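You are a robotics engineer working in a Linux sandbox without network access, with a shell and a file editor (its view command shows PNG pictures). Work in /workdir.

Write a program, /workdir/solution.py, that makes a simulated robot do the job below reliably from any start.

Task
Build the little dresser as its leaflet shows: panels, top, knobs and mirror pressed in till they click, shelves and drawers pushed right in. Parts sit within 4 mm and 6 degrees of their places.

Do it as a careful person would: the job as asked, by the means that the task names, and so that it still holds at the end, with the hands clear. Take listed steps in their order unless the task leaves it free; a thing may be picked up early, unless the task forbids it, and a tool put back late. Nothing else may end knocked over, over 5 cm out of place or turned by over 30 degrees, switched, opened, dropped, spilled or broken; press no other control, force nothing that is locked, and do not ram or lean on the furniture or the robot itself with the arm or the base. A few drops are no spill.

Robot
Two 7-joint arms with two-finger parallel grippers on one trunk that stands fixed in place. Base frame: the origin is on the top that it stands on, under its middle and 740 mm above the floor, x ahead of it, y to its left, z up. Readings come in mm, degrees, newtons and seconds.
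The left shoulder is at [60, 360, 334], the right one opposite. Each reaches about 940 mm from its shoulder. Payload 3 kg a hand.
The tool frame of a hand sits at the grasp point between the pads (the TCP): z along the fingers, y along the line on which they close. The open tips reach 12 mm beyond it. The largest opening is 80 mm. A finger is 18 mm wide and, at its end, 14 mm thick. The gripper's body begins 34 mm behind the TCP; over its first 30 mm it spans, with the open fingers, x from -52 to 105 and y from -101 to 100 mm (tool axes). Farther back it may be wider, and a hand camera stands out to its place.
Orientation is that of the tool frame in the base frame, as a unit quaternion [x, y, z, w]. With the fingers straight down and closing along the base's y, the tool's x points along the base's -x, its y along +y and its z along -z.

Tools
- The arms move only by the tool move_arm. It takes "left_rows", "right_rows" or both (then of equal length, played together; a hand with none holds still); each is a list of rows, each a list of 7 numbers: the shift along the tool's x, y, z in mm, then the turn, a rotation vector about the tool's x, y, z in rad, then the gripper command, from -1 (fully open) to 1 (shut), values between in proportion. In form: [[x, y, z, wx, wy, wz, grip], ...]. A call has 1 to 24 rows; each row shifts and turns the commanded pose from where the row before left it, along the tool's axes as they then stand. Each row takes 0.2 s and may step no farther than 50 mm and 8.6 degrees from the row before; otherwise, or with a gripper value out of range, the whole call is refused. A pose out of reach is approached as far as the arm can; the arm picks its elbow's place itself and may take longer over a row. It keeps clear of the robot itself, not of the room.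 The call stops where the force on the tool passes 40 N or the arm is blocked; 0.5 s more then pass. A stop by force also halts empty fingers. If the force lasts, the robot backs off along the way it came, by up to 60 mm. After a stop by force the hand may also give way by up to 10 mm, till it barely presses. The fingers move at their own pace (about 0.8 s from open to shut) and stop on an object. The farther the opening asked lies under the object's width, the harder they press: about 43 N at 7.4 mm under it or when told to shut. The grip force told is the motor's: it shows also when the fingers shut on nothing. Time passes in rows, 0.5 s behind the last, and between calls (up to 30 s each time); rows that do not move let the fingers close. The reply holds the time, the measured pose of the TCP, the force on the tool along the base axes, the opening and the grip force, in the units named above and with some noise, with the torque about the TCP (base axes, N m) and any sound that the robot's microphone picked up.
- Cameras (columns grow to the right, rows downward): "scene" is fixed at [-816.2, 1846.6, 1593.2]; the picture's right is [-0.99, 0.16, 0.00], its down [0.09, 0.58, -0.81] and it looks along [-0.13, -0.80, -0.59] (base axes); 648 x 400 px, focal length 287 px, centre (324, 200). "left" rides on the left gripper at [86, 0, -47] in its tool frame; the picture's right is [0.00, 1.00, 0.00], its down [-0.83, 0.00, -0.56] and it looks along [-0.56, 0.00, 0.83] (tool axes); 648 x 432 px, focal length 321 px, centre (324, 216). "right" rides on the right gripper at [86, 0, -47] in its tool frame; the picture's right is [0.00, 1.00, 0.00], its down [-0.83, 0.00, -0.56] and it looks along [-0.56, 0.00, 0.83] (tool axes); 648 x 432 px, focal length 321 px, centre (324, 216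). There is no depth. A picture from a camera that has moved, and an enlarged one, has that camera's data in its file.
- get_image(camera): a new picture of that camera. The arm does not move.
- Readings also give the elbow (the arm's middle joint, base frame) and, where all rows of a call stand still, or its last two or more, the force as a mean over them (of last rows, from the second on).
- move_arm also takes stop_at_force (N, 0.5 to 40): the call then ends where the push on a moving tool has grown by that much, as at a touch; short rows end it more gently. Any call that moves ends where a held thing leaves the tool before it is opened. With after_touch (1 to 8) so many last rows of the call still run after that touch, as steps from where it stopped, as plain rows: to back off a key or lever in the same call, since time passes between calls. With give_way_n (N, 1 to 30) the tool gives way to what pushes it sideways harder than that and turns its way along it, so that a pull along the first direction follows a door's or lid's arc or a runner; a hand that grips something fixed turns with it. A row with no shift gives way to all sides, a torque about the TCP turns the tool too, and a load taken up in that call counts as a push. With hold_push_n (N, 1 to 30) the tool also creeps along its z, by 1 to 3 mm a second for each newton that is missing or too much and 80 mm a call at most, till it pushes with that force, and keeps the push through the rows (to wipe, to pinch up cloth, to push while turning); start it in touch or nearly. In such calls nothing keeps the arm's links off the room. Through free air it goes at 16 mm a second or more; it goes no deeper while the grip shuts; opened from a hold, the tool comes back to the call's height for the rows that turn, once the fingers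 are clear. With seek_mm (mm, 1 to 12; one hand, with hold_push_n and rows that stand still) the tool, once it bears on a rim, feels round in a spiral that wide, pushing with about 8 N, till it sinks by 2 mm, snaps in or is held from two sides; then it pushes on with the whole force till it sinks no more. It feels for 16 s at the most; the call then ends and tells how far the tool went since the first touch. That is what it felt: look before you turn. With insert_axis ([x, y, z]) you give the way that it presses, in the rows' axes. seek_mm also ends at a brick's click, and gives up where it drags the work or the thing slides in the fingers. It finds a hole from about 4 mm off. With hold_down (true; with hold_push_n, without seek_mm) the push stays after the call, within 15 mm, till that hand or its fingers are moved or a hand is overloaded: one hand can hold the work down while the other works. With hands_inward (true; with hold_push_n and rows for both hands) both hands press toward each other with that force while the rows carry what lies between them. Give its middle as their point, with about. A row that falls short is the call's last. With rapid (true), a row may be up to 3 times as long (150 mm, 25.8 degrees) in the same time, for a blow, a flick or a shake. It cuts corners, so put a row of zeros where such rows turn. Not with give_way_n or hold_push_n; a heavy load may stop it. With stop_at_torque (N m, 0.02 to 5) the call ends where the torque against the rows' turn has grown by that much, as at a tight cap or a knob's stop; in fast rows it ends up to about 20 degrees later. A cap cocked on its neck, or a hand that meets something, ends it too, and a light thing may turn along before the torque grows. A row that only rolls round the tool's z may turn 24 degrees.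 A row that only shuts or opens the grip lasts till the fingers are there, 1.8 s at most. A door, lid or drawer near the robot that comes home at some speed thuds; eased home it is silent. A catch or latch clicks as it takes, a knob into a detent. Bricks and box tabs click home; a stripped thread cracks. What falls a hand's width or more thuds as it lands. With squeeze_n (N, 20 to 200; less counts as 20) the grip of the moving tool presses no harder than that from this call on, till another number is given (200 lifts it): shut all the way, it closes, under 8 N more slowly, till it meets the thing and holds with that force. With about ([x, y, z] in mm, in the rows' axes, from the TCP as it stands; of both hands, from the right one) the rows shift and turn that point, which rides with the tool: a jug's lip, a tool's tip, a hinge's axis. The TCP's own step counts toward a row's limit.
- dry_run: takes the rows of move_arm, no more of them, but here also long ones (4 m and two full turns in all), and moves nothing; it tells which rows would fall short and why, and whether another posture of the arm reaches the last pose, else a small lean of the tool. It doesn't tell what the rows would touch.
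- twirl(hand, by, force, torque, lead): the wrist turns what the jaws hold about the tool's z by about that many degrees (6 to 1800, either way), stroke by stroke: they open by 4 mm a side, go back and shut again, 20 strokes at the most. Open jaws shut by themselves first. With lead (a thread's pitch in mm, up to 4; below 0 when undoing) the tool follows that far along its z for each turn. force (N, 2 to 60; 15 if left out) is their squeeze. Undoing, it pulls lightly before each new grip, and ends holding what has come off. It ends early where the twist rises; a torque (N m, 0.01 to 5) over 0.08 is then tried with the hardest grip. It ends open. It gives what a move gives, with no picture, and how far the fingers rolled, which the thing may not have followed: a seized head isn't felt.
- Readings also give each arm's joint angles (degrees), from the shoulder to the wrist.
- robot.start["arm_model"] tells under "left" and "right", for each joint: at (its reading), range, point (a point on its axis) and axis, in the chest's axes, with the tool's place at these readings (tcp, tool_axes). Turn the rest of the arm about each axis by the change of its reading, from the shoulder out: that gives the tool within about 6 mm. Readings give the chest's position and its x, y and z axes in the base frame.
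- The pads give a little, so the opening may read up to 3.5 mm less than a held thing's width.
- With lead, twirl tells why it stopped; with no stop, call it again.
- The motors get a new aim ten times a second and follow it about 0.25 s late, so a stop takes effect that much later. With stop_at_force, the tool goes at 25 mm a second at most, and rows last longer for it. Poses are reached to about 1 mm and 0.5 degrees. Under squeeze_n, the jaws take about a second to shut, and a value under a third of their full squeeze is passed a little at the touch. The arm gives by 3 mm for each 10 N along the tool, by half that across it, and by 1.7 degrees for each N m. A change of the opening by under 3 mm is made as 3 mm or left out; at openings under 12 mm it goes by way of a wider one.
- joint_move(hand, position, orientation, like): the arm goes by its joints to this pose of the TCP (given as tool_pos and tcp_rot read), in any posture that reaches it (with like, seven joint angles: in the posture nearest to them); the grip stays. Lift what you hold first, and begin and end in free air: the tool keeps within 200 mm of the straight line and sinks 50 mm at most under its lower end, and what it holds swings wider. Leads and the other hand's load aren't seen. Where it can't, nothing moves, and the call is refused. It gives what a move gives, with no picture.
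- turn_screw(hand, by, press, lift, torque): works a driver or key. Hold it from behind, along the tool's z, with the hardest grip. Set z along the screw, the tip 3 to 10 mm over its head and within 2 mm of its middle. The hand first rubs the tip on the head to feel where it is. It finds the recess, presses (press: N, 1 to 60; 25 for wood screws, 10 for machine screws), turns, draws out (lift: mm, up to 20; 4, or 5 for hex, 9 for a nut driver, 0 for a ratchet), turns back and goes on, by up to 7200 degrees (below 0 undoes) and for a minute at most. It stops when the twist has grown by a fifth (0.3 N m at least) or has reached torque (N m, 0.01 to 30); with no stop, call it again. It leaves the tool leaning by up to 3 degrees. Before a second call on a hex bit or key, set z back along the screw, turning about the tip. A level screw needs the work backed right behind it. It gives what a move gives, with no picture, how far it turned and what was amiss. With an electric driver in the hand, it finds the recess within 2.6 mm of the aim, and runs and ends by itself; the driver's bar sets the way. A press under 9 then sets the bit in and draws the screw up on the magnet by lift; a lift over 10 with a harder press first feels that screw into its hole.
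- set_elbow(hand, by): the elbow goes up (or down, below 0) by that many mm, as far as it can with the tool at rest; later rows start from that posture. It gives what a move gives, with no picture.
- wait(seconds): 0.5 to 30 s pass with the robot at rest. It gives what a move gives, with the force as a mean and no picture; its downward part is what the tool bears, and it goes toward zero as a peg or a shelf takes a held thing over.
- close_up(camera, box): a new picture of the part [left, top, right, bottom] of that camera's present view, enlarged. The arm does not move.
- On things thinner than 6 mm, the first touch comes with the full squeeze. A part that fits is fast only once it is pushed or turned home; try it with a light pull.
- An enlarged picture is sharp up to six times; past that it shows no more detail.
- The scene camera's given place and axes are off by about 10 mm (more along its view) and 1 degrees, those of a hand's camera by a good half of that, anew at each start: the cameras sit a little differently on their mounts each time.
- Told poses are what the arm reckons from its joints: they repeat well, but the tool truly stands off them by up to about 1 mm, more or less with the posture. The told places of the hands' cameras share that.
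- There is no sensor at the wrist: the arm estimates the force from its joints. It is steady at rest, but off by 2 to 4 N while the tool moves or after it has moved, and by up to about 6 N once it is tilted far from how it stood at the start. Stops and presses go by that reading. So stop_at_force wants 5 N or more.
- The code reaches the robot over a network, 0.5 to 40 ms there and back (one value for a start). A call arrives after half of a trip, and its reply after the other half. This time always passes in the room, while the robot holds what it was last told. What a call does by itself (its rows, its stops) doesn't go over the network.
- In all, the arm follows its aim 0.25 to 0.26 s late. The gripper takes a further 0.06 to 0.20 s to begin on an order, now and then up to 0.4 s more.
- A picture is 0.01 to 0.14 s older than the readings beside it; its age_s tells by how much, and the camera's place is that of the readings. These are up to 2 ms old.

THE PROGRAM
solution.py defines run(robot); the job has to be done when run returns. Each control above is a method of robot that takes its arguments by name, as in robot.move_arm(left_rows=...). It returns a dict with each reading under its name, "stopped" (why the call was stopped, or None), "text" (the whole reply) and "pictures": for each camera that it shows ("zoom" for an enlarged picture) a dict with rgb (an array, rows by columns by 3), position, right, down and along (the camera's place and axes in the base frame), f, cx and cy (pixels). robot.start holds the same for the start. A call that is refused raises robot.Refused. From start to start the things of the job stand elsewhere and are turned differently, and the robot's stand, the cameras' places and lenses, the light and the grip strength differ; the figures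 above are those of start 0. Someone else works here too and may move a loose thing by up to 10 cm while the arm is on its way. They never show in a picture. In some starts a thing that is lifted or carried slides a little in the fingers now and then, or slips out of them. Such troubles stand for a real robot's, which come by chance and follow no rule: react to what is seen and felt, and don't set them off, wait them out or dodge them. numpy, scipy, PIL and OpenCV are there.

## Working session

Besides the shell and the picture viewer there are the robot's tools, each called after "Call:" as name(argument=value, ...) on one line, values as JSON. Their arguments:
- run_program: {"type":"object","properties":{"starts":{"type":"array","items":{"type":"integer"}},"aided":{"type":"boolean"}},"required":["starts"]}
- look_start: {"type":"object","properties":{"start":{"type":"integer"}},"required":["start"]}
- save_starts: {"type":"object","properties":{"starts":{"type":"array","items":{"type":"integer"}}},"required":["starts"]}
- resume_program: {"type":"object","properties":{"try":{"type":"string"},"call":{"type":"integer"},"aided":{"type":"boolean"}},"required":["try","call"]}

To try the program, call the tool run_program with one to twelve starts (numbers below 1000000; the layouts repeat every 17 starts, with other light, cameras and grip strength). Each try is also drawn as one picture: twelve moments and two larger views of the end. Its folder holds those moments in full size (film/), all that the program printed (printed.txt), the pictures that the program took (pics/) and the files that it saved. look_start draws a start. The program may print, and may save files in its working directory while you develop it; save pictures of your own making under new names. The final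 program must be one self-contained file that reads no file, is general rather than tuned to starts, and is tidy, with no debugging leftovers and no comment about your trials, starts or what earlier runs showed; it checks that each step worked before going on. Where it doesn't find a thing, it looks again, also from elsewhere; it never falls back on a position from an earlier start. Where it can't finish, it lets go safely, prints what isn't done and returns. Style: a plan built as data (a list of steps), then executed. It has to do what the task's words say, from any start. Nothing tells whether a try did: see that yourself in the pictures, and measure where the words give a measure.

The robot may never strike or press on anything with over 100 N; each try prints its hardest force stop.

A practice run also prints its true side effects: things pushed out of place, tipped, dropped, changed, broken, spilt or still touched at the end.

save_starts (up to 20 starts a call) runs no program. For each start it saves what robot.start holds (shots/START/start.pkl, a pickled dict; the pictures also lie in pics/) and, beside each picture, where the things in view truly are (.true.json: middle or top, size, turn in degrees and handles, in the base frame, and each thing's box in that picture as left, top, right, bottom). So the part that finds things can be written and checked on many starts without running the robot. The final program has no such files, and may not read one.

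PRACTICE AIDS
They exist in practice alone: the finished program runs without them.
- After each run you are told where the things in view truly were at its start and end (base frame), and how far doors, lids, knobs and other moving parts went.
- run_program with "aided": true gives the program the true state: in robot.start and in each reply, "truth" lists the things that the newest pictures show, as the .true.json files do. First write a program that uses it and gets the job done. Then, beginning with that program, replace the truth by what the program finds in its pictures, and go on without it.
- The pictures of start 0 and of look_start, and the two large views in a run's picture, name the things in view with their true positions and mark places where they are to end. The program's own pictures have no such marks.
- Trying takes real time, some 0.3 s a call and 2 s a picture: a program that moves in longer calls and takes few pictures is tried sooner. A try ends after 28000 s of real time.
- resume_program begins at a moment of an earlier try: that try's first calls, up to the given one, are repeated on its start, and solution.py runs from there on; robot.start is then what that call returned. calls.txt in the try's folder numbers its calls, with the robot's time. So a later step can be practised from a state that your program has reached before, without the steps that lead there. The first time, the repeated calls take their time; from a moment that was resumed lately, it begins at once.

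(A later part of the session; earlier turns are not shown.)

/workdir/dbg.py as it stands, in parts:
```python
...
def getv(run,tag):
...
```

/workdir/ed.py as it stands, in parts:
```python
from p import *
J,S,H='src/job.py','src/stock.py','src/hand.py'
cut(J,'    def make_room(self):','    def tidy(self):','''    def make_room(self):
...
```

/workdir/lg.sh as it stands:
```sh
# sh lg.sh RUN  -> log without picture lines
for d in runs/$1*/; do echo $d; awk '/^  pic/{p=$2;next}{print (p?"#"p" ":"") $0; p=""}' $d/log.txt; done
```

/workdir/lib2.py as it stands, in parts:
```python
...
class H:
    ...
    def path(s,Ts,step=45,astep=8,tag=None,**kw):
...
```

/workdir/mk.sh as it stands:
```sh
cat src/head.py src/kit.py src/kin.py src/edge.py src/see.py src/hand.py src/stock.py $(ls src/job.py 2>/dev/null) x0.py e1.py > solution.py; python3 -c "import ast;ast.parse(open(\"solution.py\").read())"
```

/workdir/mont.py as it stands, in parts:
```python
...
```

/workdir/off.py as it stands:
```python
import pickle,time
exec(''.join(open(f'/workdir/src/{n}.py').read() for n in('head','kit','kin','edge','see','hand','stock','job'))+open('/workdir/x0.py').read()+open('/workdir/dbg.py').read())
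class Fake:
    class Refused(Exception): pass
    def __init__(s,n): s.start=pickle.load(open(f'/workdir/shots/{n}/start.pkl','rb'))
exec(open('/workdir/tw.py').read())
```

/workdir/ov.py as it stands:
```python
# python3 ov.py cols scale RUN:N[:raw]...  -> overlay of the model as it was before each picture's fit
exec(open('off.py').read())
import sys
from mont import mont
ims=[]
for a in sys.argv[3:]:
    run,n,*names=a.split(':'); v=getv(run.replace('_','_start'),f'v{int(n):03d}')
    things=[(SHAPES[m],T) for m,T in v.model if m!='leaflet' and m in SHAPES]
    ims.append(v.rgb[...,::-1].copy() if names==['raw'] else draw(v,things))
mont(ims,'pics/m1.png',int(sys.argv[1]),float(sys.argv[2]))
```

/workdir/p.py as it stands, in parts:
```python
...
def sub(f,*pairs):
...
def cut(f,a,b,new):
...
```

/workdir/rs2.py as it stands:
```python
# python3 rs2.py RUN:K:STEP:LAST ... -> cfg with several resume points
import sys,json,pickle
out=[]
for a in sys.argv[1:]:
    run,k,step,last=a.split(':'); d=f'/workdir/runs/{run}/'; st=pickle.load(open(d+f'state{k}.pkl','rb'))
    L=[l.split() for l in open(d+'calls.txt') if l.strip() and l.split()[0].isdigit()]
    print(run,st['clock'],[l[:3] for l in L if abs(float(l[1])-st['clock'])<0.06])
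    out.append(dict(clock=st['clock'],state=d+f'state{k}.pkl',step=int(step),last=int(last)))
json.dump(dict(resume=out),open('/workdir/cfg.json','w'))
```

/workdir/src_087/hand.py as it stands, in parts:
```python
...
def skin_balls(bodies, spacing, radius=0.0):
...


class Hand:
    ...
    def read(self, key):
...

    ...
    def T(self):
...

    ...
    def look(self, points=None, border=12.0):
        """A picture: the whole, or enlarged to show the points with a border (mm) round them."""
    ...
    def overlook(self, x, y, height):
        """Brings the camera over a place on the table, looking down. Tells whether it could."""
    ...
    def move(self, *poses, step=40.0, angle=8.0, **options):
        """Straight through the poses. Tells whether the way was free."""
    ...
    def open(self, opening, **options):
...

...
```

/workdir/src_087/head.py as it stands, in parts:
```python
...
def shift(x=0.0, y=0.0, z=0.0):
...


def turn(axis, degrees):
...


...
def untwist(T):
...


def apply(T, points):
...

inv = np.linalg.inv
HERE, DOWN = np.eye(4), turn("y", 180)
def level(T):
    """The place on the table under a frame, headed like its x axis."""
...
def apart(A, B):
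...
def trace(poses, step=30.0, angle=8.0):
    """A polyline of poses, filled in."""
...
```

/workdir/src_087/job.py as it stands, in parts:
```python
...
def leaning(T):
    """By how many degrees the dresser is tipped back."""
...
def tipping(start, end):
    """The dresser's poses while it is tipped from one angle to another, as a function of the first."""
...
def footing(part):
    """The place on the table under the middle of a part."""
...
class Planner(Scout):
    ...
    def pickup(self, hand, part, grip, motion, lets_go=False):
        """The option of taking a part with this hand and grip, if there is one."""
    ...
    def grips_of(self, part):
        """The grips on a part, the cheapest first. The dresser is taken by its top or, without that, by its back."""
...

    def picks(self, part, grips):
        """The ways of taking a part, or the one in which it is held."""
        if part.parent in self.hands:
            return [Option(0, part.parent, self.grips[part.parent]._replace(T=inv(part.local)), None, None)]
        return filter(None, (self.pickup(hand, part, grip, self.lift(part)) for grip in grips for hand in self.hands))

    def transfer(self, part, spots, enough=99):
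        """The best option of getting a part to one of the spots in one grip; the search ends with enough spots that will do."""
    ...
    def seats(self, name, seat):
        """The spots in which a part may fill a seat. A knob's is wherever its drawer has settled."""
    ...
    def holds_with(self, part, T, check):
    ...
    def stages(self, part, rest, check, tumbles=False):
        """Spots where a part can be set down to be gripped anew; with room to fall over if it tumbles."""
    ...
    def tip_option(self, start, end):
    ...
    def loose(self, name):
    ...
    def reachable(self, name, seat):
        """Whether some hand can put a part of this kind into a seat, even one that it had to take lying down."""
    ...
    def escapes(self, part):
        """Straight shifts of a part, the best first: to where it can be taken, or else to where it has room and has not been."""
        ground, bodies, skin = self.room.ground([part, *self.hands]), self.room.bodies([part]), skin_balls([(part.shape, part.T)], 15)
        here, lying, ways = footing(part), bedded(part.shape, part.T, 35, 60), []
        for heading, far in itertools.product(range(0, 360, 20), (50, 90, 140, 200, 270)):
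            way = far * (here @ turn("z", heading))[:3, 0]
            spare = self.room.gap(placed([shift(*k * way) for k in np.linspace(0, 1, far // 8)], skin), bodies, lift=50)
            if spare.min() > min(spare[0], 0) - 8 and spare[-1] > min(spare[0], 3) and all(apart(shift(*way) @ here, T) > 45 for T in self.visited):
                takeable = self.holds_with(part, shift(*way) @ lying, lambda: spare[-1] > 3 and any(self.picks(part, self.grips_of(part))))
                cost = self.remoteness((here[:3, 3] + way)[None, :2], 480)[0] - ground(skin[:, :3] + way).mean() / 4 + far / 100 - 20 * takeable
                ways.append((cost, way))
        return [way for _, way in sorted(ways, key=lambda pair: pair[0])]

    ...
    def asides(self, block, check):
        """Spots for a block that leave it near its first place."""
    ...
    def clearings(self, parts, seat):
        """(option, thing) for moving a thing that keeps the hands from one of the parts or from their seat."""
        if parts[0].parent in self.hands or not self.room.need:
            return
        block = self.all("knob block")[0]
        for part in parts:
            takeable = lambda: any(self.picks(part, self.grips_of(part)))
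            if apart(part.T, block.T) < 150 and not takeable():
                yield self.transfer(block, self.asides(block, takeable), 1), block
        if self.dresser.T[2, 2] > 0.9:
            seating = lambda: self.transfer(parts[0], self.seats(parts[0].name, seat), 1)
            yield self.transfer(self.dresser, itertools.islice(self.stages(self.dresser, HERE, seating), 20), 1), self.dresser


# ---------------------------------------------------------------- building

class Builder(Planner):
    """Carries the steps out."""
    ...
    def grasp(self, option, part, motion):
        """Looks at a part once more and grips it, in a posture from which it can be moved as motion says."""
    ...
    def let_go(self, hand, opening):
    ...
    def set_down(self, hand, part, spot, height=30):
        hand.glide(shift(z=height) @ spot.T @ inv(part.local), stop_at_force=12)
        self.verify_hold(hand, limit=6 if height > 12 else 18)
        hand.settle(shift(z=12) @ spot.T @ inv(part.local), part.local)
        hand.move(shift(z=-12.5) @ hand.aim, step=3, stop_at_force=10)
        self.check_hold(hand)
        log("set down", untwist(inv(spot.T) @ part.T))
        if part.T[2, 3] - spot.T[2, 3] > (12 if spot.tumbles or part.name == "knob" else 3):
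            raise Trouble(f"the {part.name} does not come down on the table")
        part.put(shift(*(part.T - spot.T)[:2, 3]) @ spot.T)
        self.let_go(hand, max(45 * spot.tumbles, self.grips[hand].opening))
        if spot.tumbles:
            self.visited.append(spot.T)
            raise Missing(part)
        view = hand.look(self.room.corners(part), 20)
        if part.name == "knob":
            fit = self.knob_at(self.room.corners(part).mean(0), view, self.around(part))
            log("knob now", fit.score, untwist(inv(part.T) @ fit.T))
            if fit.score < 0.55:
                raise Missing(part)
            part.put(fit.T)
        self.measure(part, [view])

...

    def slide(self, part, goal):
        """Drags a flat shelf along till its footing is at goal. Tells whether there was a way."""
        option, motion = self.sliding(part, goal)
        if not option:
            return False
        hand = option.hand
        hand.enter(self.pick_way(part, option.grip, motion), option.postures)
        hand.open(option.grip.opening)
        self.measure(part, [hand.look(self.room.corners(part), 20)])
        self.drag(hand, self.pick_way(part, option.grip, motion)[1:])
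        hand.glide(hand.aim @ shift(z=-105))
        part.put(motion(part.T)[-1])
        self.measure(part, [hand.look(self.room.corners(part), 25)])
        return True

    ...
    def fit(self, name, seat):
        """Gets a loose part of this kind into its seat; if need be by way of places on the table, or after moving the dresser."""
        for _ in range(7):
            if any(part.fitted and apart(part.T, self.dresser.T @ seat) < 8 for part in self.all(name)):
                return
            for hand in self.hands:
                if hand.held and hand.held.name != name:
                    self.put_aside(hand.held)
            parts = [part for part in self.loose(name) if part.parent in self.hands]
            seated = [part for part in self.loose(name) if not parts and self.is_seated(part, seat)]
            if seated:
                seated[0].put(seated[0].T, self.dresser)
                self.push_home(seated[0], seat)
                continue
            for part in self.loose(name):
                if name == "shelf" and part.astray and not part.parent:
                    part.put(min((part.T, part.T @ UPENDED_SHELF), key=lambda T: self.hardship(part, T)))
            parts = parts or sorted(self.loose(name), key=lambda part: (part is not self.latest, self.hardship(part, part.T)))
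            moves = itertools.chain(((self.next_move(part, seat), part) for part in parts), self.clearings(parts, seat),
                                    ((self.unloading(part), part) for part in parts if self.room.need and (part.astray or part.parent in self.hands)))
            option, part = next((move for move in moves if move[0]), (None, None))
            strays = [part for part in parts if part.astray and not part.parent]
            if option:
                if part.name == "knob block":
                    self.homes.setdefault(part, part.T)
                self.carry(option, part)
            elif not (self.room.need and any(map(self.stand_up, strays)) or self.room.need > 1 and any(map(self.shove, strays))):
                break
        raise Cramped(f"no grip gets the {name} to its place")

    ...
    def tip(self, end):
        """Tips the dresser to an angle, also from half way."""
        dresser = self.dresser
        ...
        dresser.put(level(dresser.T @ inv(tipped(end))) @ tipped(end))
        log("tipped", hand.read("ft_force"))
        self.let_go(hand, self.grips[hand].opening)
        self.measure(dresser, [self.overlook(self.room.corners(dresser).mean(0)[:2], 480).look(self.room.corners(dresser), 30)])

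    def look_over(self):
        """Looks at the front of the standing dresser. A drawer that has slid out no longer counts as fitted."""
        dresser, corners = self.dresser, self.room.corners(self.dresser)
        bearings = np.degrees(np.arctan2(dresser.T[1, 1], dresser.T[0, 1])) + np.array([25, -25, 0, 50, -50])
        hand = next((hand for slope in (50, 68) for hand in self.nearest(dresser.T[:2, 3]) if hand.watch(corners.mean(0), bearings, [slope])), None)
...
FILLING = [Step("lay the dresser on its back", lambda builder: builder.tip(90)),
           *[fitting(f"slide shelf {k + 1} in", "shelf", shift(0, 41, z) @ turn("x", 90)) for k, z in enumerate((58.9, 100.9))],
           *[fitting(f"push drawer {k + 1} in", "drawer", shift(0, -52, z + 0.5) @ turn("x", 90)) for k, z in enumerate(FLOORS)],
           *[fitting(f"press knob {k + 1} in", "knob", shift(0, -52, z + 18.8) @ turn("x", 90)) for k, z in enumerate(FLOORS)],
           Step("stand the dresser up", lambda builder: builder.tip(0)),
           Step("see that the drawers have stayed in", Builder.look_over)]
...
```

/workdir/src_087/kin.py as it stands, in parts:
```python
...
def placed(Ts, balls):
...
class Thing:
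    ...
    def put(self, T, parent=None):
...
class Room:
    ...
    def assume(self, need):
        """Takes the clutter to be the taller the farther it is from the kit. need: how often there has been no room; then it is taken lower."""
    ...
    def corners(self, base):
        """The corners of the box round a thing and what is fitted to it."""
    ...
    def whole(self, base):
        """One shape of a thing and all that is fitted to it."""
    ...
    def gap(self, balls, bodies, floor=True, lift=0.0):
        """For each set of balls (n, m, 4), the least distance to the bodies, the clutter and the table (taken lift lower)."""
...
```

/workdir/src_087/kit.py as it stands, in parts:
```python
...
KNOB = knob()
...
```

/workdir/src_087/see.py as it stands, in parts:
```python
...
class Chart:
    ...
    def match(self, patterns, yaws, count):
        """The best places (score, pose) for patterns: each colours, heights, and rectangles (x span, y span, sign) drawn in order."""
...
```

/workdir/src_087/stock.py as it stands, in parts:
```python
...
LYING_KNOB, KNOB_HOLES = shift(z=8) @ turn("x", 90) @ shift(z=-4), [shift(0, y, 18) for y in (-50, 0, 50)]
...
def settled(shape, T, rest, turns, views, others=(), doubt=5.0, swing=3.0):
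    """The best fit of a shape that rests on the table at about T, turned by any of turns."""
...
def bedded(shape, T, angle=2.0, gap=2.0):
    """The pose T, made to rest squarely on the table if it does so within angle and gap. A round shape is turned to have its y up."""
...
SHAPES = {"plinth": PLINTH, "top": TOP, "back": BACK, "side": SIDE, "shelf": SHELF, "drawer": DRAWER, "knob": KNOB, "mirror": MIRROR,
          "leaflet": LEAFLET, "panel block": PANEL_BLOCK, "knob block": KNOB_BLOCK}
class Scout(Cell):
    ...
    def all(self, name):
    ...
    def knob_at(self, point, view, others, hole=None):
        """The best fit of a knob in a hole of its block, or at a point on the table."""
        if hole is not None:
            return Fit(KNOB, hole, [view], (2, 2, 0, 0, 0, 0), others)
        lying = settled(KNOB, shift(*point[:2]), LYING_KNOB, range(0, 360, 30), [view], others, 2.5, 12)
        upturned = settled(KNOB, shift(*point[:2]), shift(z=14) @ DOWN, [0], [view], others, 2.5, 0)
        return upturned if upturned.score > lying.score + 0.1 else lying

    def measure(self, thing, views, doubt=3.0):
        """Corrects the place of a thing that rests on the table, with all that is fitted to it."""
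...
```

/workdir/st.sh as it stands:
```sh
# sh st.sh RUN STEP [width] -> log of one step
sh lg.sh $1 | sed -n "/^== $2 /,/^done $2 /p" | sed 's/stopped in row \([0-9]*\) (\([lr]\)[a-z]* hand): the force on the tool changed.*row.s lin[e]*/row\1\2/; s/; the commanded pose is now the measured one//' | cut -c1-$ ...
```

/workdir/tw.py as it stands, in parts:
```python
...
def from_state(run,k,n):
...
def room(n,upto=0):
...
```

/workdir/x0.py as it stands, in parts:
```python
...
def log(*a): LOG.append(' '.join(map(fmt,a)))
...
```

```bash
cd /workdir; sh st.sh 087_start104 14 170 | grep -v -e '  press' -e shows | head -30; echo; sh st.sh 087_start105 14 150 | grep -v -e '  press' -e shows | head -36; python3 t13.py 087_start104:15:knob
```

```text
== 14 press knob 3 in
TROUBLE no grip gets the knob to its place
carry knob block left 4.26 [0.0 0.0 17.0 -127.3 127.3 0.0] [417.0 -169.8 0.0 0.0 -0.0 96.9]
#95 measure knob block 0.93 [-0.3 0.1 0.1 -0.0 0.0 -0.0]
grip knob block left 39.50 [0.4 0.3 0.3 -0.1 0.0 -0.4]
#96 in hand knob block 0.86 [0.4 0.1 0.3 -0.0 0.2 0.4]
set down [-0.6 -0.6 -0.0 -0.2 0.1 0.1]
#97 measure knob block 0.94 [-0.2 0.1 0.1 -0.0 0.0 0.0]
carry knob left 9.27 [0.0 7.9 12.3 90.7 90.7 -52.4] False
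#98 measure knob 0.80 [0.3 -0.8 -0.0 -0.0 -0.0 0.0]
grip knob left 14.60 [-0.5 0.3 -0.1 0.0 -0.0 0.1]
  STOP 1033.40 stopped (left hand): the held thing left the tool None
TROUBLE the left arm was stopped on its way
LOST knob 0.00 ['heard: snap', 'heard: thud']
TROUBLE the knob is not where it was
#103 again knob [384.0 28.0 0.0] 4 0.72 72.20 [389.7 23.8 8.0 50.5 -92.7 -92.8]
TROUBLE no grip gets the knob to its place
TROUBLE no grip gets the knob to its place
TROUBLE no grip gets the knob to its place
TROUBLE no grip gets the knob to its place
done 14 False clock 1068.40 cpu 146.95

== 14 press knob 3 in
carry knob left 11.42 [1.3 6.5 8.8 75.7 -58.1 58.1] [380.0 -76.0 8.0 90.0 0.0 0.0]
#100 measure knob 0.54 [-0.3 1.1 -0.1 -0.0 0.0 -1.2]
grip knob left 16.40 [-0.1 0.1 0.2 -0.3 0.0 0.1]
set down [0.6 -0.3 -0.0 -0.2 0.1 0.3]
#101 knob now 0.63 [-1.0 0.0 0.9 0.0 1.8 0.0]
measure knob 0.63 [0.0 -0.1 0.1 -0.0 0.0 0.0]
carry knob left 6.40 [0.0 7.9 13.3 100.8 100.8 -41.8] False
#102 measure knob 0.53 [-0.0 0.6 0.0 0.0 0.0 0.0]
grip knob left 14.80 [0.4 -0.1 0.0 -0.1 -0.0 -0.1]
#103 measure plinth 0.60 [-0.2 -0.9 -0.0 -0.0 0.1 0.1]
#104 in hand knob 0.25 [-0.6 -0.1 -1.2 -0.0 -0.3 0.0]
TROUBLE the knob has slid in the fingers
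carry knob left 3.62 [0.0 8.1 13.0 100.8 100.8 -41.8] [322.0 -56.5 10.5 87.8 -23.5 -23.5]
set down [-0.5 -0.5 -0.1 0.0 0.2 -0.0]
#105 knob now 0.56 [3.6 -2.5 -0.3 0.0 -0.1 -0.0]
measure knob 0.56 [-0.0 -0.0 0.1 -0.0 0.0 0.0]
carry knob left 6.59 [0.0 7.9 13.3 100.8 100.8 -41.8] False
#106 measure knob 0.54 [-0.2 -0.1 0.0 -0.0 0.0 -0.1]
grip knob left 14.80 [-0.4 -0.4 -0.1 -0.2 -0.0 0.2]
#107 measure plinth 0.60 [0.2 1.0 -0.1 -0.0 0.1 0.1]
#108 in hand knob 0.34 [-9.7 0.1 0.0 -0.0 -1.8 0.0]
TROUBLE the knob has slid in the fingers
carry knob left 3.61 [0.0 7.7 13.7 100.8 100.8 -41.8] [322.0 -56.5 10.5 87.8 -23.5 -23.5]
set down [-0.7 -0.6 -0.1 -0.0 0.1 -0.0]
#109 knob now 0.56 [0.0 -2.5 -0.2 0.0 0.2 0.0]
measure knob 0.56 [0.0 0.0 -0.0 -0.0 0.0 -0.0]
carry knob left 6.66 [0.0 7.9 13.3 100.8 100.8 -41.8] False
#110 measure knob 0.55 [-0.1 -0.0 0.0 -0.0 0.0 -0.3]
grip knob left 14.80 [1.1 0.4 0.1 0.1 0.1 -0.1]
#111 measure plinth 0.60 [-0.1 -0.4 0.0 -0.0 0.1 0.1]
#112 in hand knob 0.38 [0.2 -0.9 0.4 0.3 -0.6 0.0]
TROUBLE the knob has slid in the fingers
carry knob left 3.65 [0.0 8.6 12.5 100.9 100.9 -41.7] [322.0 -56.5 10.5 87.8 -23.5 -23.5]
set down [-0.1 -0.4 -0.2 -0.1 0.1 -0.0]
#113 knob now 0.56 [0.3 -2.5 -1.0 0.0 -0.4 -0.0]
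087_start104 knob [ 387.   25. -123.] [0. 1. 0. 8.]
knob [389.73  23.82   8.  ] 0 fit; 20:-12.8 20:-14.4 20:-15.4 20:-15.4 20:-15.4 20:-15.9 20:-16.6
```

```bash
cd /workdir && python3 ov.py 3 0.66 087_104:99:raw 087_104:101:raw 087_104:102 087_105:100 087_105:104 087_105:108:raw 087_105:105:raw 087_105:112:raw 087_105:116:raw
```

```text
(no output)
```

View /workdir/pics/m1.png

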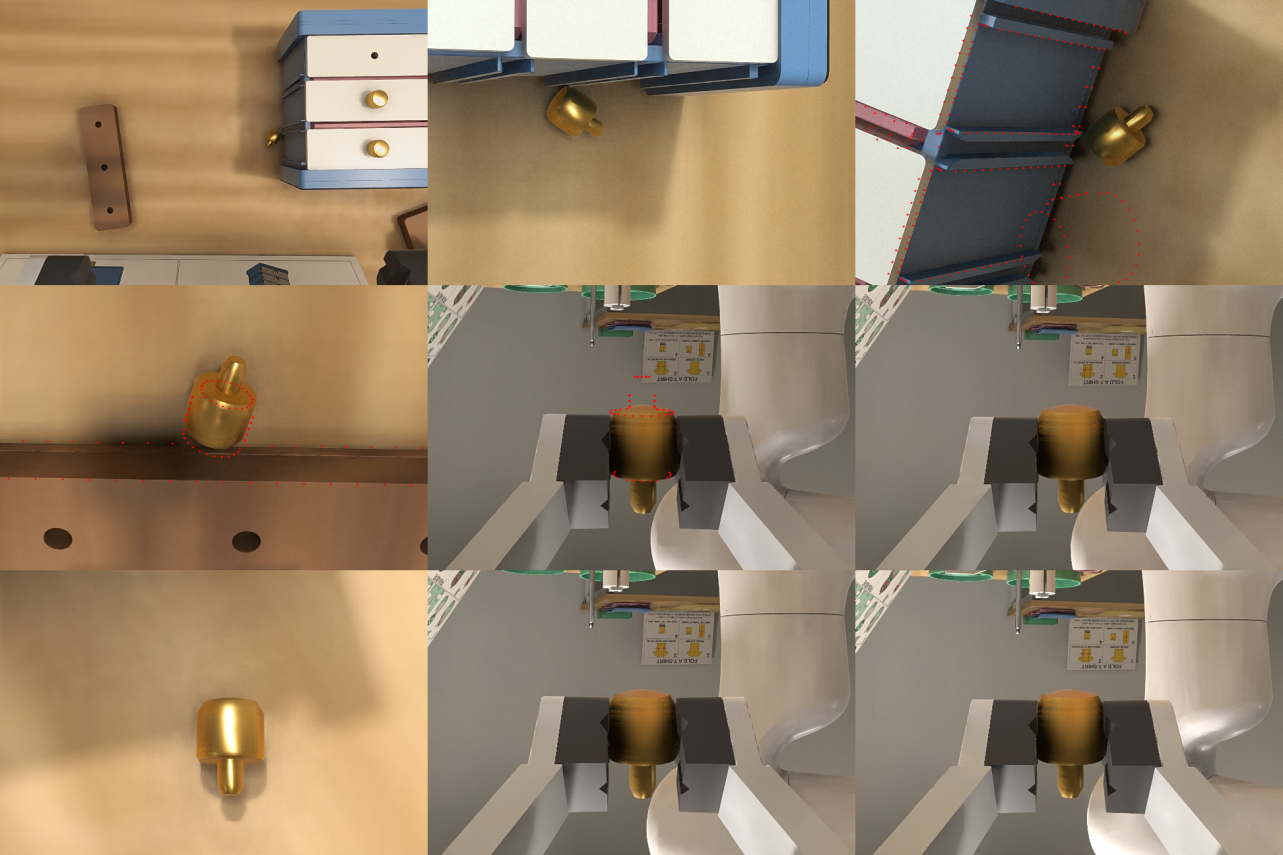

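```bash
cd /workdir && sh st.sh 087_start105 0 150 | grep -e knob; cat src/edge.py | sed -n 1,148p | grep -n -e "class Fit" -A62 | cut -d- -f2- | cut -c1-190; grep -n "def look" -B2 -A14 x0.py | cut -c1-200
```

```text
#16 knob block 0.78 0.78 0.78
#18 knob? [421.8 -197.8 8.0] 0 0.51 [0.0 1.0 0.0]
#20 knob? [381.5 -233.4 25.0] 1 0.64 [0.0 0.0 1.0]
#22 knob? [462.3 -275.8 8.0] 0 0.47 [0.0 1.0 0.0]
== 12 press knob 1 in
carry knob left 5.55 [0.0 0.0 14.2 -68.9 166.3 0.0] False
#86 measure knob block 0.82 [-0.3 1.3 -0.0 -0.0 -0.0 -0.0]
adjust knob 0.83 [-0.7 -0.3 -0.1 0.2 -0.0 0.0]
grip knob left 14.80 [-0.8 -0.1 0.6 0.1 0.2 -0.2]
#88 in hand knob 0.88 [0.3 0.2 0.5 -0.0 -0.1 0.0]
#89 in hand knob 0.89 [0.0 -0.0 0.0 0.0 0.3 0.0]
== 13 press knob 2 in
carry knob left 8.73 [-0.0 6.5 9.0 69.3 -69.3 69.3] [380.0 -76.0 8.0 90.0 0.0 0.0]
#90 measure knob 0.58 [0.1 2.3 -0.1 -0.0 0.0 -0.0]
grip knob left 14.80 [-0.0 0.4 0.2 -0.0 0.0 -0.1]
#91 knob now 0.88 [1.8 -0.0 12.2 0.0 179.2 0.0]
measure knob 0.88 [0.0 -0.0 0.0 0.0 -0.0 -0.0]
carry knob left 6.42 [0.0 6.5 4.0 69.3 69.3 -69.3] [461.0 -76.1 8.0 89.4 -11.8 -11.8]
#92 measure knob 0.87 [-0.4 -0.7 0.0 0.0 -0.0 0.1]
grip knob left 14.80 [0.0 0.1 0.2 -0.0 -0.1 -0.1]
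#93 knob now 0.82 [0.0 -0.0 -0.3 0.0 -0.1 -0.0]
measure knob 0.83 [-0.0 -0.1 -0.1 -0.0 0.0 -0.0]
carry knob left 5.47 [0.0 7.9 13.3 100.8 100.8 -41.8] False
#94 measure knob 0.89 [-0.0 -0.7 0.1 -0.0 0.0 -0.2]
grip knob left 14.60 [-0.2 0.2 -0.1 -0.1 0.0 -0.2]
#96 in hand knob 0.75 [0.1 0.1 0.2 -0.1 0.1 0.0]
#97 in hand knob 0.84 [-0.0 0.2 -0.1 -0.1 0.2 0.1]
adjust knob 0.79 [-0.7 -1.7 -0.4 0.0 0.1 -0.0]
#99 adjust knob 0.74 [-0.8 0.3 0.0 -0.0 -0.1 0.0]
== 14 press knob 3 in
carry knob left 11.42 [1.3 6.5 8.8 75.7 -58.1 58.1] [380.0 -76.0 8.0 90.0 0.0 0.0]
#100 measure knob 0.54 [-0.3 1.1 -0.1 -0.0 0.0 -1.2]
grip knob left 16.40 [-0.1 0.1 0.2 -0.3 0.0 0.1]
#101 knob now 0.63 [-1.0 0.0 0.9 0.0 1.8 0.0]
measure knob 0.63 [0.0 -0.1 0.1 -0.0 0.0 0.0]
carry knob left 6.40 [0.0 7.9 13.3 100.8 100.8 -41.8] False
#102 measure knob 0.53 [-0.0 0.6 0.0 0.0 0.0 0.0]
grip knob left 14.80 [0.4 -0.1 0.0 -0.1 -0.0 -0.1]
#104 in hand knob 0.25 [-0.6 -0.1 -1.2 -0.0 -0.3 0.0]
TROUBLE the knob has slid in the fingers
carry knob left 3.62 [0.0 8.1 13.0 100.8 100.8 -41.8] [322.0 -56.5 10.5 87.8 -23.5 -23.5]
#105 knob now 0.56 [3.6 -2.5 -0.3 0.0 -0.1 -0.0]
measure knob 0.56 [-0.0 -0.0 0.1 -0.0 0.0 0.0]
carry knob left 6.59 [0.0 7.9 13.3 100.8 100.8 -41.8] False
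#106 measure knob 0.54 [-0.2 -0.1 0.0 -0.0 0.0 -0.1]
grip knob left 14.80 [-0.4 -0.4 -0.1 -0.2 -0.0 0.2]
#108 in hand knob 0.34 [-9.7 0.1 0.0 -0.0 -1.8 0.0]
TROUBLE the knob has slid in the fingers
carry knob left 3.61 [0.0 7.7 13.7 100.8 100.8 -41.8] [322.0 -56.5 10.5 87.8 -23.5 -23.5]
#109 knob now 0.56 [0.0 -2.5 -0.2 0.0 0.2 0.0]
measure knob 0.56 [0.0 0.0 -0.0 -0.0 0.0 -0.0]
carry knob left 6.66 [0.0 7.9 13.3 100.8 100.8 -41.8] False
#110 measure knob 0.55 [-0.1 -0.0 0.0 -0.0 0.0 -0.3]
grip knob left 14.80 [1.1 0.4 0.1 0.1 0.1 -0.1]
#112 in hand knob 0.38 [0.2 -0.9 0.4 0.3 -0.6 0.0]
TROUBLE the knob has slid in the fingers
carry knob left 3.65 [0.0 8.6 12.5 100.9 100.9 -41.7] [322.0 -56.5 10.5 87.8 -23.5 -23.5]
#113 knob now 0.56 [0.3 -2.5 -1.0 0.0 -0.4 -0.0]
measure knob 0.56 [0.0 0.0 -0.0 0.0 -0.0 -0.1]
carry knob left 6.84 [0.0 7.9 13.3 100.8 100.8 -41.8] False
#114 measure knob 0.54 [-0.6 -0.7 -0.1 0.0 -0.0 0.3]
grip knob left 14.80 [-0.3 -0.5 0.5 -0.1 0.0 0.2]
#116 in hand knob 0.24 [0.1 -0.1 0.1 -0.0 -0.6 0.1]
TROUBLE the knob has slid in the fingers
carry knob left 3.73 [-0.0 7.3 13.1 100.9 100.9 -41.7] [322.0 -56.5 10.5 87.8 -23.5 -23.5]
#117 knob now 0.56 [-0.4 -2.5 -0.4 0.0 0.3 0.0]
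measure knob 0.56 [0.0 -0.0 -0.0 -0.0 0.0 -0.0]
carry knob left 6.61 [0.0 7.9 13.3 100.8 100.8 -41.8] False
#118 measure knob 0.55 [-0.0 -0.5 0.0 -0.0 0.0 -0.5]
grip knob left 14.80 [-0.4 -0.7 -0.1 0.2 -0.0 -0.0]
#120 in hand knob 0.22 [0.2 -0.2 0.2 0.1 -1.2 0.0]
TROUBLE the knob has slid in the fingers
carry knob left 3.65 [0.0 7.7 13.7 100.8 100.8 -41.8] [322.0 -56.5 10.5 87.8 -23.5 -23.5]
#121 knob now 0.57 [-2.6 -2.5 0.2 0.0 -0.5 -0.0]
measure knob 0.57 [0.0 0.0 -0.0 0.0 -0.0 -0.0]
carry knob left 7.13 [0.0 7.9 13.3 100.8 100.8 -41.8] False
#122 measure knob 0.54 [0.0 -0.3 -0.0 -0.0 0.0 -0.5]
grip knob left 14.80 [-0.0 -0.2 0.2 -0.3 0.0 0.2]
#124 in hand knob 0.25 [-0.1 0.0 -0.2 -0.0 -0.7 0.1]
TROUBLE the knob has slid in the fingers
carry knob left 3.69 [-0.0 7.7 13.2 100.8 100.8 -41.8] [322.0 -56.5 10.5 87.8 -23.5 -23.5]
#125 knob now 0.77 [-0.3 -2.5 12.8 -0.0 179.1 0.0]
measure knob 0.77 [-0.0 -0.0 0.0 -0.0 0.0 -0.0]
carry knob left 10.63 [0.0 6.5 4.0 61.5 80.2 -80.2] [284.0 -100.0 8.0 69.3 -69.3 -69.3]
#126 measure knob 0.82 [-0.7 -0.9 0.0 0.0 -0.0 0.6]
grip knob left 16.50 [-0.3 -0.1 0.8 0.3 0.1 -0.1]
#127 knob now 0.79 [0.8 -0.0 -0.4 0.0 1.1 0.0]
measure knob 0.79 [0.1 0.0 0.1 -0.0 0.0 0.0]
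carry knob left 6.22 [0.0 7.9 13.3 100.8 100.8 -41.8] False
#128 measure knob 0.82 [-0.7 -0.2 0.0 -0.0 0.0 0.3]
grip knob left 14.60 [0.3 -0.3 -0.3 0.1 0.2 0.5]
#130 in hand knob 0.84 [0.1 0.3 0.3 -0.1 0.0 -0.0]
#131 in hand knob 0.79 [-0.0 -0.0 -0.0 -0.0 0.0 0.0]
adjust knob 0.82 [-0.4 0.7 -0.7 -0.1 -0.0 -0.0]
#133 adjust knob 0.76 [0.4 0.3 0.0 0.1 -0.0 -0.0]
70:class Fit:
    """The pose near T at which a shape's edges lie on those of the views.

    spread gives the doubt about T along and about the axes of pivot, a frame on the shape (mm, degrees; 0 is certain).
    score is the share of the visible edges that were found, weight the same but less where those are few,
    and proof how many were found beyond what chance gives."""

    def __init__(self, shape, T, views, spread, others=(), pivot=np.eye(4)):
        self.shape, self.T, self.views, self.others, self.pivot = shape, T, views, list(others), pivot
        self.spread = np.array(spread, float)
        self.score, self.weight, self.proof, self.matches = 0.0, 0.0, 0.0, []
        self.offset = np.zeros(6)
        if self.search():
            for width in (2.5, 1.5, 1.0, 0.7):
                self.refine(width)

    def advance(self, step):
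        self.offset = self.offset + step
        self.T = self.T @ self.pivot @ twist(step * self.spread) @ inv(self.pivot)

    def search(self):
        """Cross-entropy search for the twist that brings most edge points onto edges."""
        lines = [(view, *outline(self.shape, self.T, view, self.others, self.pivot)[1:]) for view in self.views]
        lines = [line for line in lines if len(line[1])]
        if sum(len(line[1]) for line in lines) < 12:
            return False
        J = np.vstack([line[3] for line in lines]) * self.spread
        reach = int(np.clip(2.5 * np.percentile(np.linalg.norm(J, axis=1), 90), 4, 90))
        peaks = np.vstack([view.edges(pixels, normals, reach)[0] for view, pixels, normals, _ in lines]).astype(np.float32)
        rng = np.random.default_rng(0)
        tries, step = rng.normal(size=(3000, 6)), 0.5
        for _ in range(7):
            blur = max(0.7, 0.12 * step * reach)
            field = np.max([np.roll(peaks, k, 1) * np.exp(-k * k / 8 / blur ** 2) for k in range(-int(4 * blur), int(4 * blur) + 1)], 0)
            column = np.clip(np.rint(2 * (tries @ J.T + reach)).astype(int), 0, 4 * reach)
            gain = field[np.arange(len(J)), column].mean(1) - 0.004 * (tries ** 2 * (self.spread > 0)).sum(1)
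            best = tries[np.argsort(-gain)[:25]]
            tries = np.vstack([best, np.repeat(best, 30, 0) + step * rng.normal(size=(750, 6)) * rng.uniform(0, 1, (750, 6))])
            step *= 0.6
        self.advance(best[0])
        return True

    def refine(self, width):
        """A robust least squares step to the nearest edges."""
        self.matches, rows = [], []
        for view in self.views:
            seen, pixels, normals, J = outline(self.shape, self.T, view, self.others, self.pivot)
            if len(seen):
                strength, at = view.edges(pixels, normals, 5)
                merit = strength * np.exp(-0.5 * (at / (1.5 * width)) ** 2)
                k = np.arange(len(seen)), merit.argmax(1)
                self.matches.append((view, self.shape.points[seen], pixels + at[k][:, None] * normals, normals, merit[k]))
                rows.append(np.c_[J * self.spread, at[k], merit[k]])
        if not rows:
            return
        rows = np.vstack(rows)
        J, gap, merit, step = rows[:, :6], rows[:, 6], rows[:, 7], np.zeros(6)
        for _ in range(4):
            w = 0.5 * merit / (1 + ((gap - J @ step) / width) ** 2)
            H = J.T @ (J * w[:, None]) + np.eye(6)
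            step = np.linalg.solve(H, J.T @ (w * gap) - self.offset)
        self.advance(step)
        self.score, self.weight, self.proof = merit.mean(), merit.sum() / (len(merit) + 15), (merit - 0.45).sum()
```

```bash
cd /workdir && cat > t31.py <<'E'
exec(open('off.py').read())
import glob,re,sys
HEAD=LYING_KNOB@shift(z=-2.5)
def old(point,view,others): return settled(KNOB, shift(*point[:2]), LYING_KNOB, range(0, 360, 30), [view], others, 2.5, 12)
def new(point,view,others):
    first=settled(KNOB, shift(*point[:2]), HEAD, range(0, 360, 30), [view], others, 3, 12)
    return max(first,settled(KNOB, level(first.T@inv(HEAD)), HEAD, range(0, 360, 30), [view], others, 1.5, 12),key=lambda f:f.score)
bad=0;n=0;S=[]
for d in sorted(glob.glob('runs/08[347]_*')):
    run=os.path.basename(d); pic=0
    for l in open(d+'/log.txt'):
        if l.startswith('  pic'): pic=int(l.split()[1])
        m=re.match(r'knob\? \[(.*?)\] 0 ([\d.]+)',l)
        if m and float(m[2])>0.3:
            v=getv(run,f'v{pic:03d}'); p=np.array(m[1].split(),float); others=[(SHAPES[k],T) for k,T in v.model if k in SHAPES and k!='knob']
            a,c=old(p,v,others),new(p,v,others); n+=1; S.append((a.score,c.score)); o=untwist(inv(a.T)@c.T)
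            if abs(a.score-c.score)>0.06 or abs(o[4])>15 or c.score<0.6: print(run,pic,f'{a.score:.2f} {c.score:.2f}',o[[0,2,4]].round())
print(n,np.mean(S,0))
E
python3 t31.py
```

```text
Traceback (most recent call last):
  File "/workdir/t31.py", line 10, in <module>
    run=os.path.basename(d); pic=0
        ^^
NameError: name 'os' is not defined. Did you forget to import 'os'?
```

```bash
cd /workdir && sed -i 's/import glob,re,sys/import glob,re,sys,os/' t31.py && python3 t31.py
```

```text
083_start81 18 0.49 0.73 [ -0.  13. 178.]
087_start105 18 0.51 0.76 [ -0.  13. 179.]
087_start105 22 0.53 0.71 [-0. -1. -2.]
087_start109 22 0.58 0.58 [-0. -0. -0.]
80 [0.75 0.76]
```

```bash
cd /workdir && python3 - <<'E'
from p import *
sub('src/stock.py','''        """The best fit of a knob in a hole of its block, or at a point on the table."""''','''        """The best fit of a knob in a hole of its block, or with its head at a point on the table."""''',
'''        lying = settled(KNOB, shift(*point[:2]), LYING_KNOB, range(0, 360, 30), [view], others, 2.5, 12)
''','''        rest = LYING_KNOB @ shift(z=-2.5)
        first = settled(KNOB, shift(*point[:2]), rest, range(0, 360, 30), [view], others, 3, 12)
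        lying = max(first, settled(KNOB, level(first.T @ inv(rest)), rest, range(0, 360, 30), [view], others, 1.5, 12), key=lambda fit: fit.score)
''')
sub('src/job.py','self.knob_at(self.room.corners(part).mean(0), view','self.knob_at(apply(part.T, (0, 0, 6.5)), view',
'''    def picks(self, part, grips):''','''    def takeable(self, part):
        return any(self.picks(part, self.grips_of(part)))

    def picks(self, part, grips):''',
'''            return all(any(self.picks(part, self.grips_of(part))) for part in near) \\
                and all(self.reachable(step.part, step.seat) for step in FILLING if self.loose(step.part))
''','''            return all(map(self.takeable, near)) and self.fillable()

    def fillable(self):
        return all(self.reachable(step.part, step.seat) for step in FILLING if self.loose(step.part))
''',
'''lambda: spare[-1] > 3 and any(self.picks(part, self.grips_of(part))))''','''lambda: spare[-1] > 3 and self.takeable(part))''')
cut('src/job.py','''        block = self.all("knob block")[0]
        for part in parts:
            takeable''','''

# ---------------------------------------------------------------- building''','''        block, dresser = self.all("knob block")[0], self.dresser
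        hemmed = [part for part in parts if not self.takeable(part)]
        checks = [lambda: self.transfer(parts[0], self.seats(parts[0].name, seat), 1)]
        for part in hemmed:
            if apart(part.T, block.T) < 150:
                yield self.transfer(block, self.asides(block, partial(self.takeable, part)), 1), block
            if apart(footing(part), dresser.T) < 220:
                checks.append(partial(self.takeable, part))
        for check in checks * int(dresser.T[2, 2] > 0.9):
            yield self.transfer(dresser, itertools.islice(self.stages(dresser, HERE, check), 20), 1), dresser

    def shunting(self, part):
        """An option and its motion for sliding the lying dresser away from a part, so that this can be taken."""
        dresser = self.dresser
        if leaning(dresser.T) < 45 or apart(footing(part), dresser.T @ shift(z=80)) > 250 or self.takeable(part):
            return None, None
        skin, bodies = skin_balls([(self.room.whole(dresser), dresser.T)], 15), self.room.bodies([dresser])
        for far, heading in itertools.product((50, 80, 120), range(0, 360, 30)):
            way = shift(*far * turn("z", heading)[:3, 0])
            spare, motion = self.room.gap(placed(trace([HERE, way], 8, 6), skin), bodies, lift=50), lambda T: [way @ T]
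            if spare.min() >= min(4, spare[0] - 1) \\
                    and self.holds_with(dresser, way @ dresser.T, lambda: self.takeable(part) and self.tip_option(90, 0) and self.fillable()):
                option = self.tip_option(motion=motion)
                if option:
                    return option, motion
        return None, None
''')
E
grep -n "tip_option" src/job.py | cut -c1-200; sed -n 1,30p src/head.py
```

```text
320:    def tip_option(self, start, end):
339:        if arc[0][2, 2] < 0.99 or not self.tip_option(0, 90):
517:                    and self.holds_with(dresser, way @ dresser.T, lambda: self.takeable(part) and self.tip_option(90, 0) and self.fillable()):
518:                option = self.tip_option(motion=motion)
929:        if self.tilting or not dresser.parent and leaning(dresser.T) > 45 and self.tip_option(90, 0):
943:            if dresser.parent or end and self.room.need > 1 and not self.tip_option(leaning(dresser.T), end):
945:            option = self.tip_option(leaning(dresser.T), end)
import itertools
from collections import namedtuple
from contextlib import contextmanager, suppress

import cv2
import numpy as np
from scipy import ndimage
from scipy.optimize import least_squares
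from scipy.sparse.csgraph import dijkstra
from scipy.spatial.transform import Rotation as Rot


# ---------------------------------------------------------------- geometry

def unit(v):
    v = np.asarray(v, float)
    return v / np.linalg.norm(v, axis=-1, keepdims=True)


def pose(p=(0, 0, 0), R=np.eye(3)):
    T = np.eye(4)
    T[:3, :3], T[:3, 3] = R, p
    return T


def shift(x=0.0, y=0.0, z=0.0):
    return pose((x, y, z))


def turn(axis, degrees):
```

```bash
cd /workdir && python3 - <<'E'
from p import *
sub('src/head.py','from contextlib import contextmanager, suppress\n','from contextlib import contextmanager, suppress\nfrom functools import partial\n')
sub('src/job.py','''    def tip_option(self, start, end):
        options = [self.pickup(hand, self.dresser, grip, tipping(start, end), True)''','''    def tip_option(self, motion):
        options = [self.pickup(hand, self.dresser, grip, motion, True)''',
'not self.tip_option(0, 90)','not self.tip_option(tipping(0, 90))',
'self.takeable(part) and self.tip_option(90, 0) and','self.takeable(part) and self.tip_option(tipping(90, 0)) and',
'self.tip_option(motion=motion)','self.tip_option(motion)',
'> 45 and self.tip_option(90, 0):','> 45 and self.tip_option(tipping(90, 0)):',
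'not self.tip_option(leaning(dresser.T), end):','not self.tip_option(tipping(leaning(dresser.T), end)):',
'''            option = self.tip_option(leaning(dresser.T), end)
''','''            option = self.tip_option(tipping(leaning(dresser.T), end))
''',
'''        log("tipped", hand.read("ft_force"))
        self.let_go(hand, self.grips[hand].opening)
        self.measure(dresser, [self.overlook(self.room.corners(dresser).mean(0)[:2], 480).look(self.room.corners(dresser), 30)])
''','''        log("tipped", hand.read("ft_force"))
        self.leave_dresser(hand)

    def leave_dresser(self, hand):
        self.let_go(hand, self.grips[hand].opening)
        corners = self.room.corners(self.dresser)
        self.measure(self.dresser, [self.overlook(corners.mean(0)[:2], 480).look(corners, 30)])
''',
'''    def slide(self, part, goal):''','''    def shunt(self, part):
        """Slides the lying dresser away from a part. Tells whether there was a way."""
        dresser = self.dresser
        option, motion = self.shunting(part)
        if option:
            log("shunt", (motion(HERE)[0])[:3, 3])
            self.grasp(option, dresser, motion)
            option.hand.move(*motion(option.hand.aim), step=8, stop_at_force=22)
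            dresser.put(bedded(self.room.whole(dresser), dresser.T, 10, 10))
            self.leave_dresser(option.hand)
        return bool(option)

    def slide(self, part, goal):''',
'''            strays = [part for part in parts if part.astray and not part.parent]
''','''            strays = [part for part in parts if part.astray and not part.parent]
            remedies = (self.stand_up, self.shunt, self.shove)[:(0, 2, 3)[min(self.room.need, 2)]]
''',
'''            elif not (self.room.need and any(map(self.stand_up, strays)) or self.room.need > 1 and any(map(self.shove, strays))):
''','''            elif not any(remedy(part) for remedy in remedies for part in strays):
''')
sub('src/job.py','''            remedies = (self.stand_up, self.shunt, self.shove)[:(0, 2, 3)[min(self.room.need, 2)]]
''','''            remedies = [remedy for need, remedy in ((1, self.stand_up), (1, self.shunt), (2, self.shove)) if self.room.need >= need]
''')
E
cat > t32.py <<'E'
exec(open('off.py').read())
b=from_state('087_start104',15,104%17); b.room.assume(1)
part=b.loose('knob')[0]; t=time.time(); o,m=b.shunting(part); print(o and (o.hand.name,o.cost,m(HERE)[0][:3,3]),time.time()-t, part.astray)
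print(untwist(b.dresser.T),untwist(bedded(b.room.whole(b.dresser), b.dresser.T, 10, 10)))
E
python3 t32.py; grep -n -e 1033 -e '^[0-9]* *10[4-6][0-9]\.' runs/087_start104/calls.txt | cut -c1-90 | tail -12
```

```text
('right', np.float64(3.704109673716885), array([25. , 43.3,  0. ])) 6.592588186264038 True
[435.3  102.24  54.38 -69.08 -69.4   69.55] [435.31 102.24  54.   -69.15 -69.49  69.49]
905:905 1056.1 s joint_move
906:906 1058.2 s joint_move
907:907 1058.9 s move_arm
908:908 1058.9 s close_up
909:909 1061.7 s joint_move
910:910 1062.4 s move_arm
911:911 1062.4 s close_up
912:912 1064.2 s joint_move
913:913 1066.0 s joint_move
914:914 1067.7 s joint_move
915:915 1068.4 s move_arm
916:916 1068.5 s close_up
```

```bash
cd /workdir && python3 rs2.py 087_start104:15:14:99 087_start105:14:14:14 && sh mk.sh
```

```text
087_start104 1068.4 [['915', '1068.4', 's']]
087_start105 1008.6 [['880', '1008.6', 's'], ['881', '1008.6', 's']]
```

Call:
resume_program(try="087_start104", call=916)

```text
start 104: the program ran to its end; ended at 1374 s after 221 calls; force stops 0; side effects: none; picture: runs/088_start104/film.png
truly, at the start (base frame, mm): dresser plinth middle [301.0, 79.0, 9.0], turned 1.0 degrees; slide-in shelf middle [512.0, 288.0, 49.0], turned 19.0 degrees; slide-in shelf middle [526.0, 250.0, 49.0], turned 19.0 degrees; little drawer middle [430.0, -75.0, 19.0], turned 177.0 degrees; little drawer middle [237.0, -247.0, 19.0], turned 170.0 degrees; back panel middle [471.0, 404.0, 80.0], turned 19.0 degrees; side panel middle [485.0, 366.0, 80.0], turned -71.0 degrees; side panel middle [499.0, 327.0, 80.0], turned -71.0 degrees; dresser top middle [302.0, 274.0, 14.0], turned 79.0 degrees; round mirror middle [539.0, 211.0, 57.0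], turned 19.0 degrees; dresser leaflet middle [620.0, -88.0, 133.0], turned -91.0 degrees; panel block middle [505.0, 308.0, 10.0], turned -71.0 degrees; knob block middle [422.0, -205.0, 9.0], turned -83.0 degrees; dish divider middle [265.0, 495.0, 35.0], turned -180.0 degrees; dish divider middle [265.0, 535.0, 35.0], turned -180.0 degrees; dish divider middle [265.0, 575.0, 35.0], turned -180.0 degrees
truly, at the end (base frame, mm): dresser plinth middle [403.0, 143.0, 9.0], turned 89.0 degrees; slide-in shelf middle [405.0, 143.0, 100.0], turned 89.0 degrees; slide-in shelf middle [405.0, 143.0, 58.0], turned 89.0 degrees; little drawer middle [410.0, 142.0, 79.0], turned 89.0 degrees; little drawer middle [410.0, 144.0, 121.0], turned 89.0 degrees; little drawer middle [410.0, 143.0, 37.0], turned 89.0 degrees; back panel middle [359.0, 143.0, 79.0], turned -91.0 degrees; side panel middle [406.0, 202.0, 79.0], turned -91.0 degrees; side panel middle [405.0, 84.0, 79.0], turned -91.0 degrees; dresser top middle [403.0, 143.0, 154.0], turned 89.0 degrees; drawer knob middle [458.0, 142.0, 79.0], turned 90.0 degrees; drawer knob middle [458.0, 142.0, 37.0], turned 92.0 degrees; drawer knob middle [458.0, 143.0, 121.0], turned 89.0 degrees; round mirror middle [379.0, 143.0, 206.0], turned -90.0 degrees
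press knob 3 in: no grip gets the knob to its place
press knob 3 in: the knob is not where it was
```

```bash
cd /workdir && sh st.sh 088_start104 14 150 | grep -v -e '  press' -e shows | head -24; echo '{"last":99}' > cfg.json && sh mk.sh && rm -rf src_089 && cp -r src src_089
```

```text
== 14 press knob 3 in
TROUBLE no grip gets the knob to its place
shunt [25.0 43.3 0.0]
#1 measure plinth 0.88 [-0.8 -0.1 -0.5 -0.0 -0.1 -0.1]
grip plinth right 45.80 [0.0 0.2 0.4 0.0 0.0 -0.2]
#2 measure plinth 0.85 [1.0 -0.9 0.1 0.0 0.0 -0.3]
carry knob right 11.52 [4.3 6.5 1.5 87.8 23.5 -23.5] [400.0 -36.0 8.0 90.0 0.0 0.0]
#3 measure knob 0.07 [1.8 4.3 0.0 -0.0 -0.0 2.8]
TROUBLE the knob is not where it was
#8 again knob [351.2 3.5 0.0] 4 0.72 92.23 [350.1 -0.9 7.0 10.9 118.3 124.7]
carry knob left 7.61 [0.0 6.5 4.0 69.3 69.3 -69.3] [380.0 -36.0 8.0 90.0 0.0 0.0]
#9 measure knob 0.91 [0.7 -0.0 0.1 0.0 -0.0 -0.6]
grip knob left 14.80 [-0.5 -0.1 -0.4 0.0 0.0 0.4]
set down [0.7 -0.3 0.9 0.2 0.0 -0.1]
#10 knob now 0.90 [-0.8 -0.0 0.0 0.0 0.5 0.0]
measure knob 0.90 [-0.0 0.0 0.1 -0.0 -0.0 -0.0]
carry knob right 9.26 [0.0 7.9 13.3 100.8 100.8 -41.8] False
#11 measure knob 0.88 [-0.7 -0.3 0.1 -0.0 -0.0 0.0]
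grip knob right 14.60 [0.8 0.6 -0.2 -0.0 0.1 -0.0]
#12 measure plinth 0.88 [-1.0 0.7 0.4 0.0 0.0 0.1]
#13 in hand knob 0.92 [0.5 0.0 1.0 -0.0 0.7 0.0]
#14 in hand knob 0.86 [-0.0 0.0 -0.0 -0.0 0.1 -0.0]
measure plinth 0.83 [-0.2 -0.1 0.3 0.0 0.1 0.0]
entered 3.24 [-1.4 0.0 -0.1]
```

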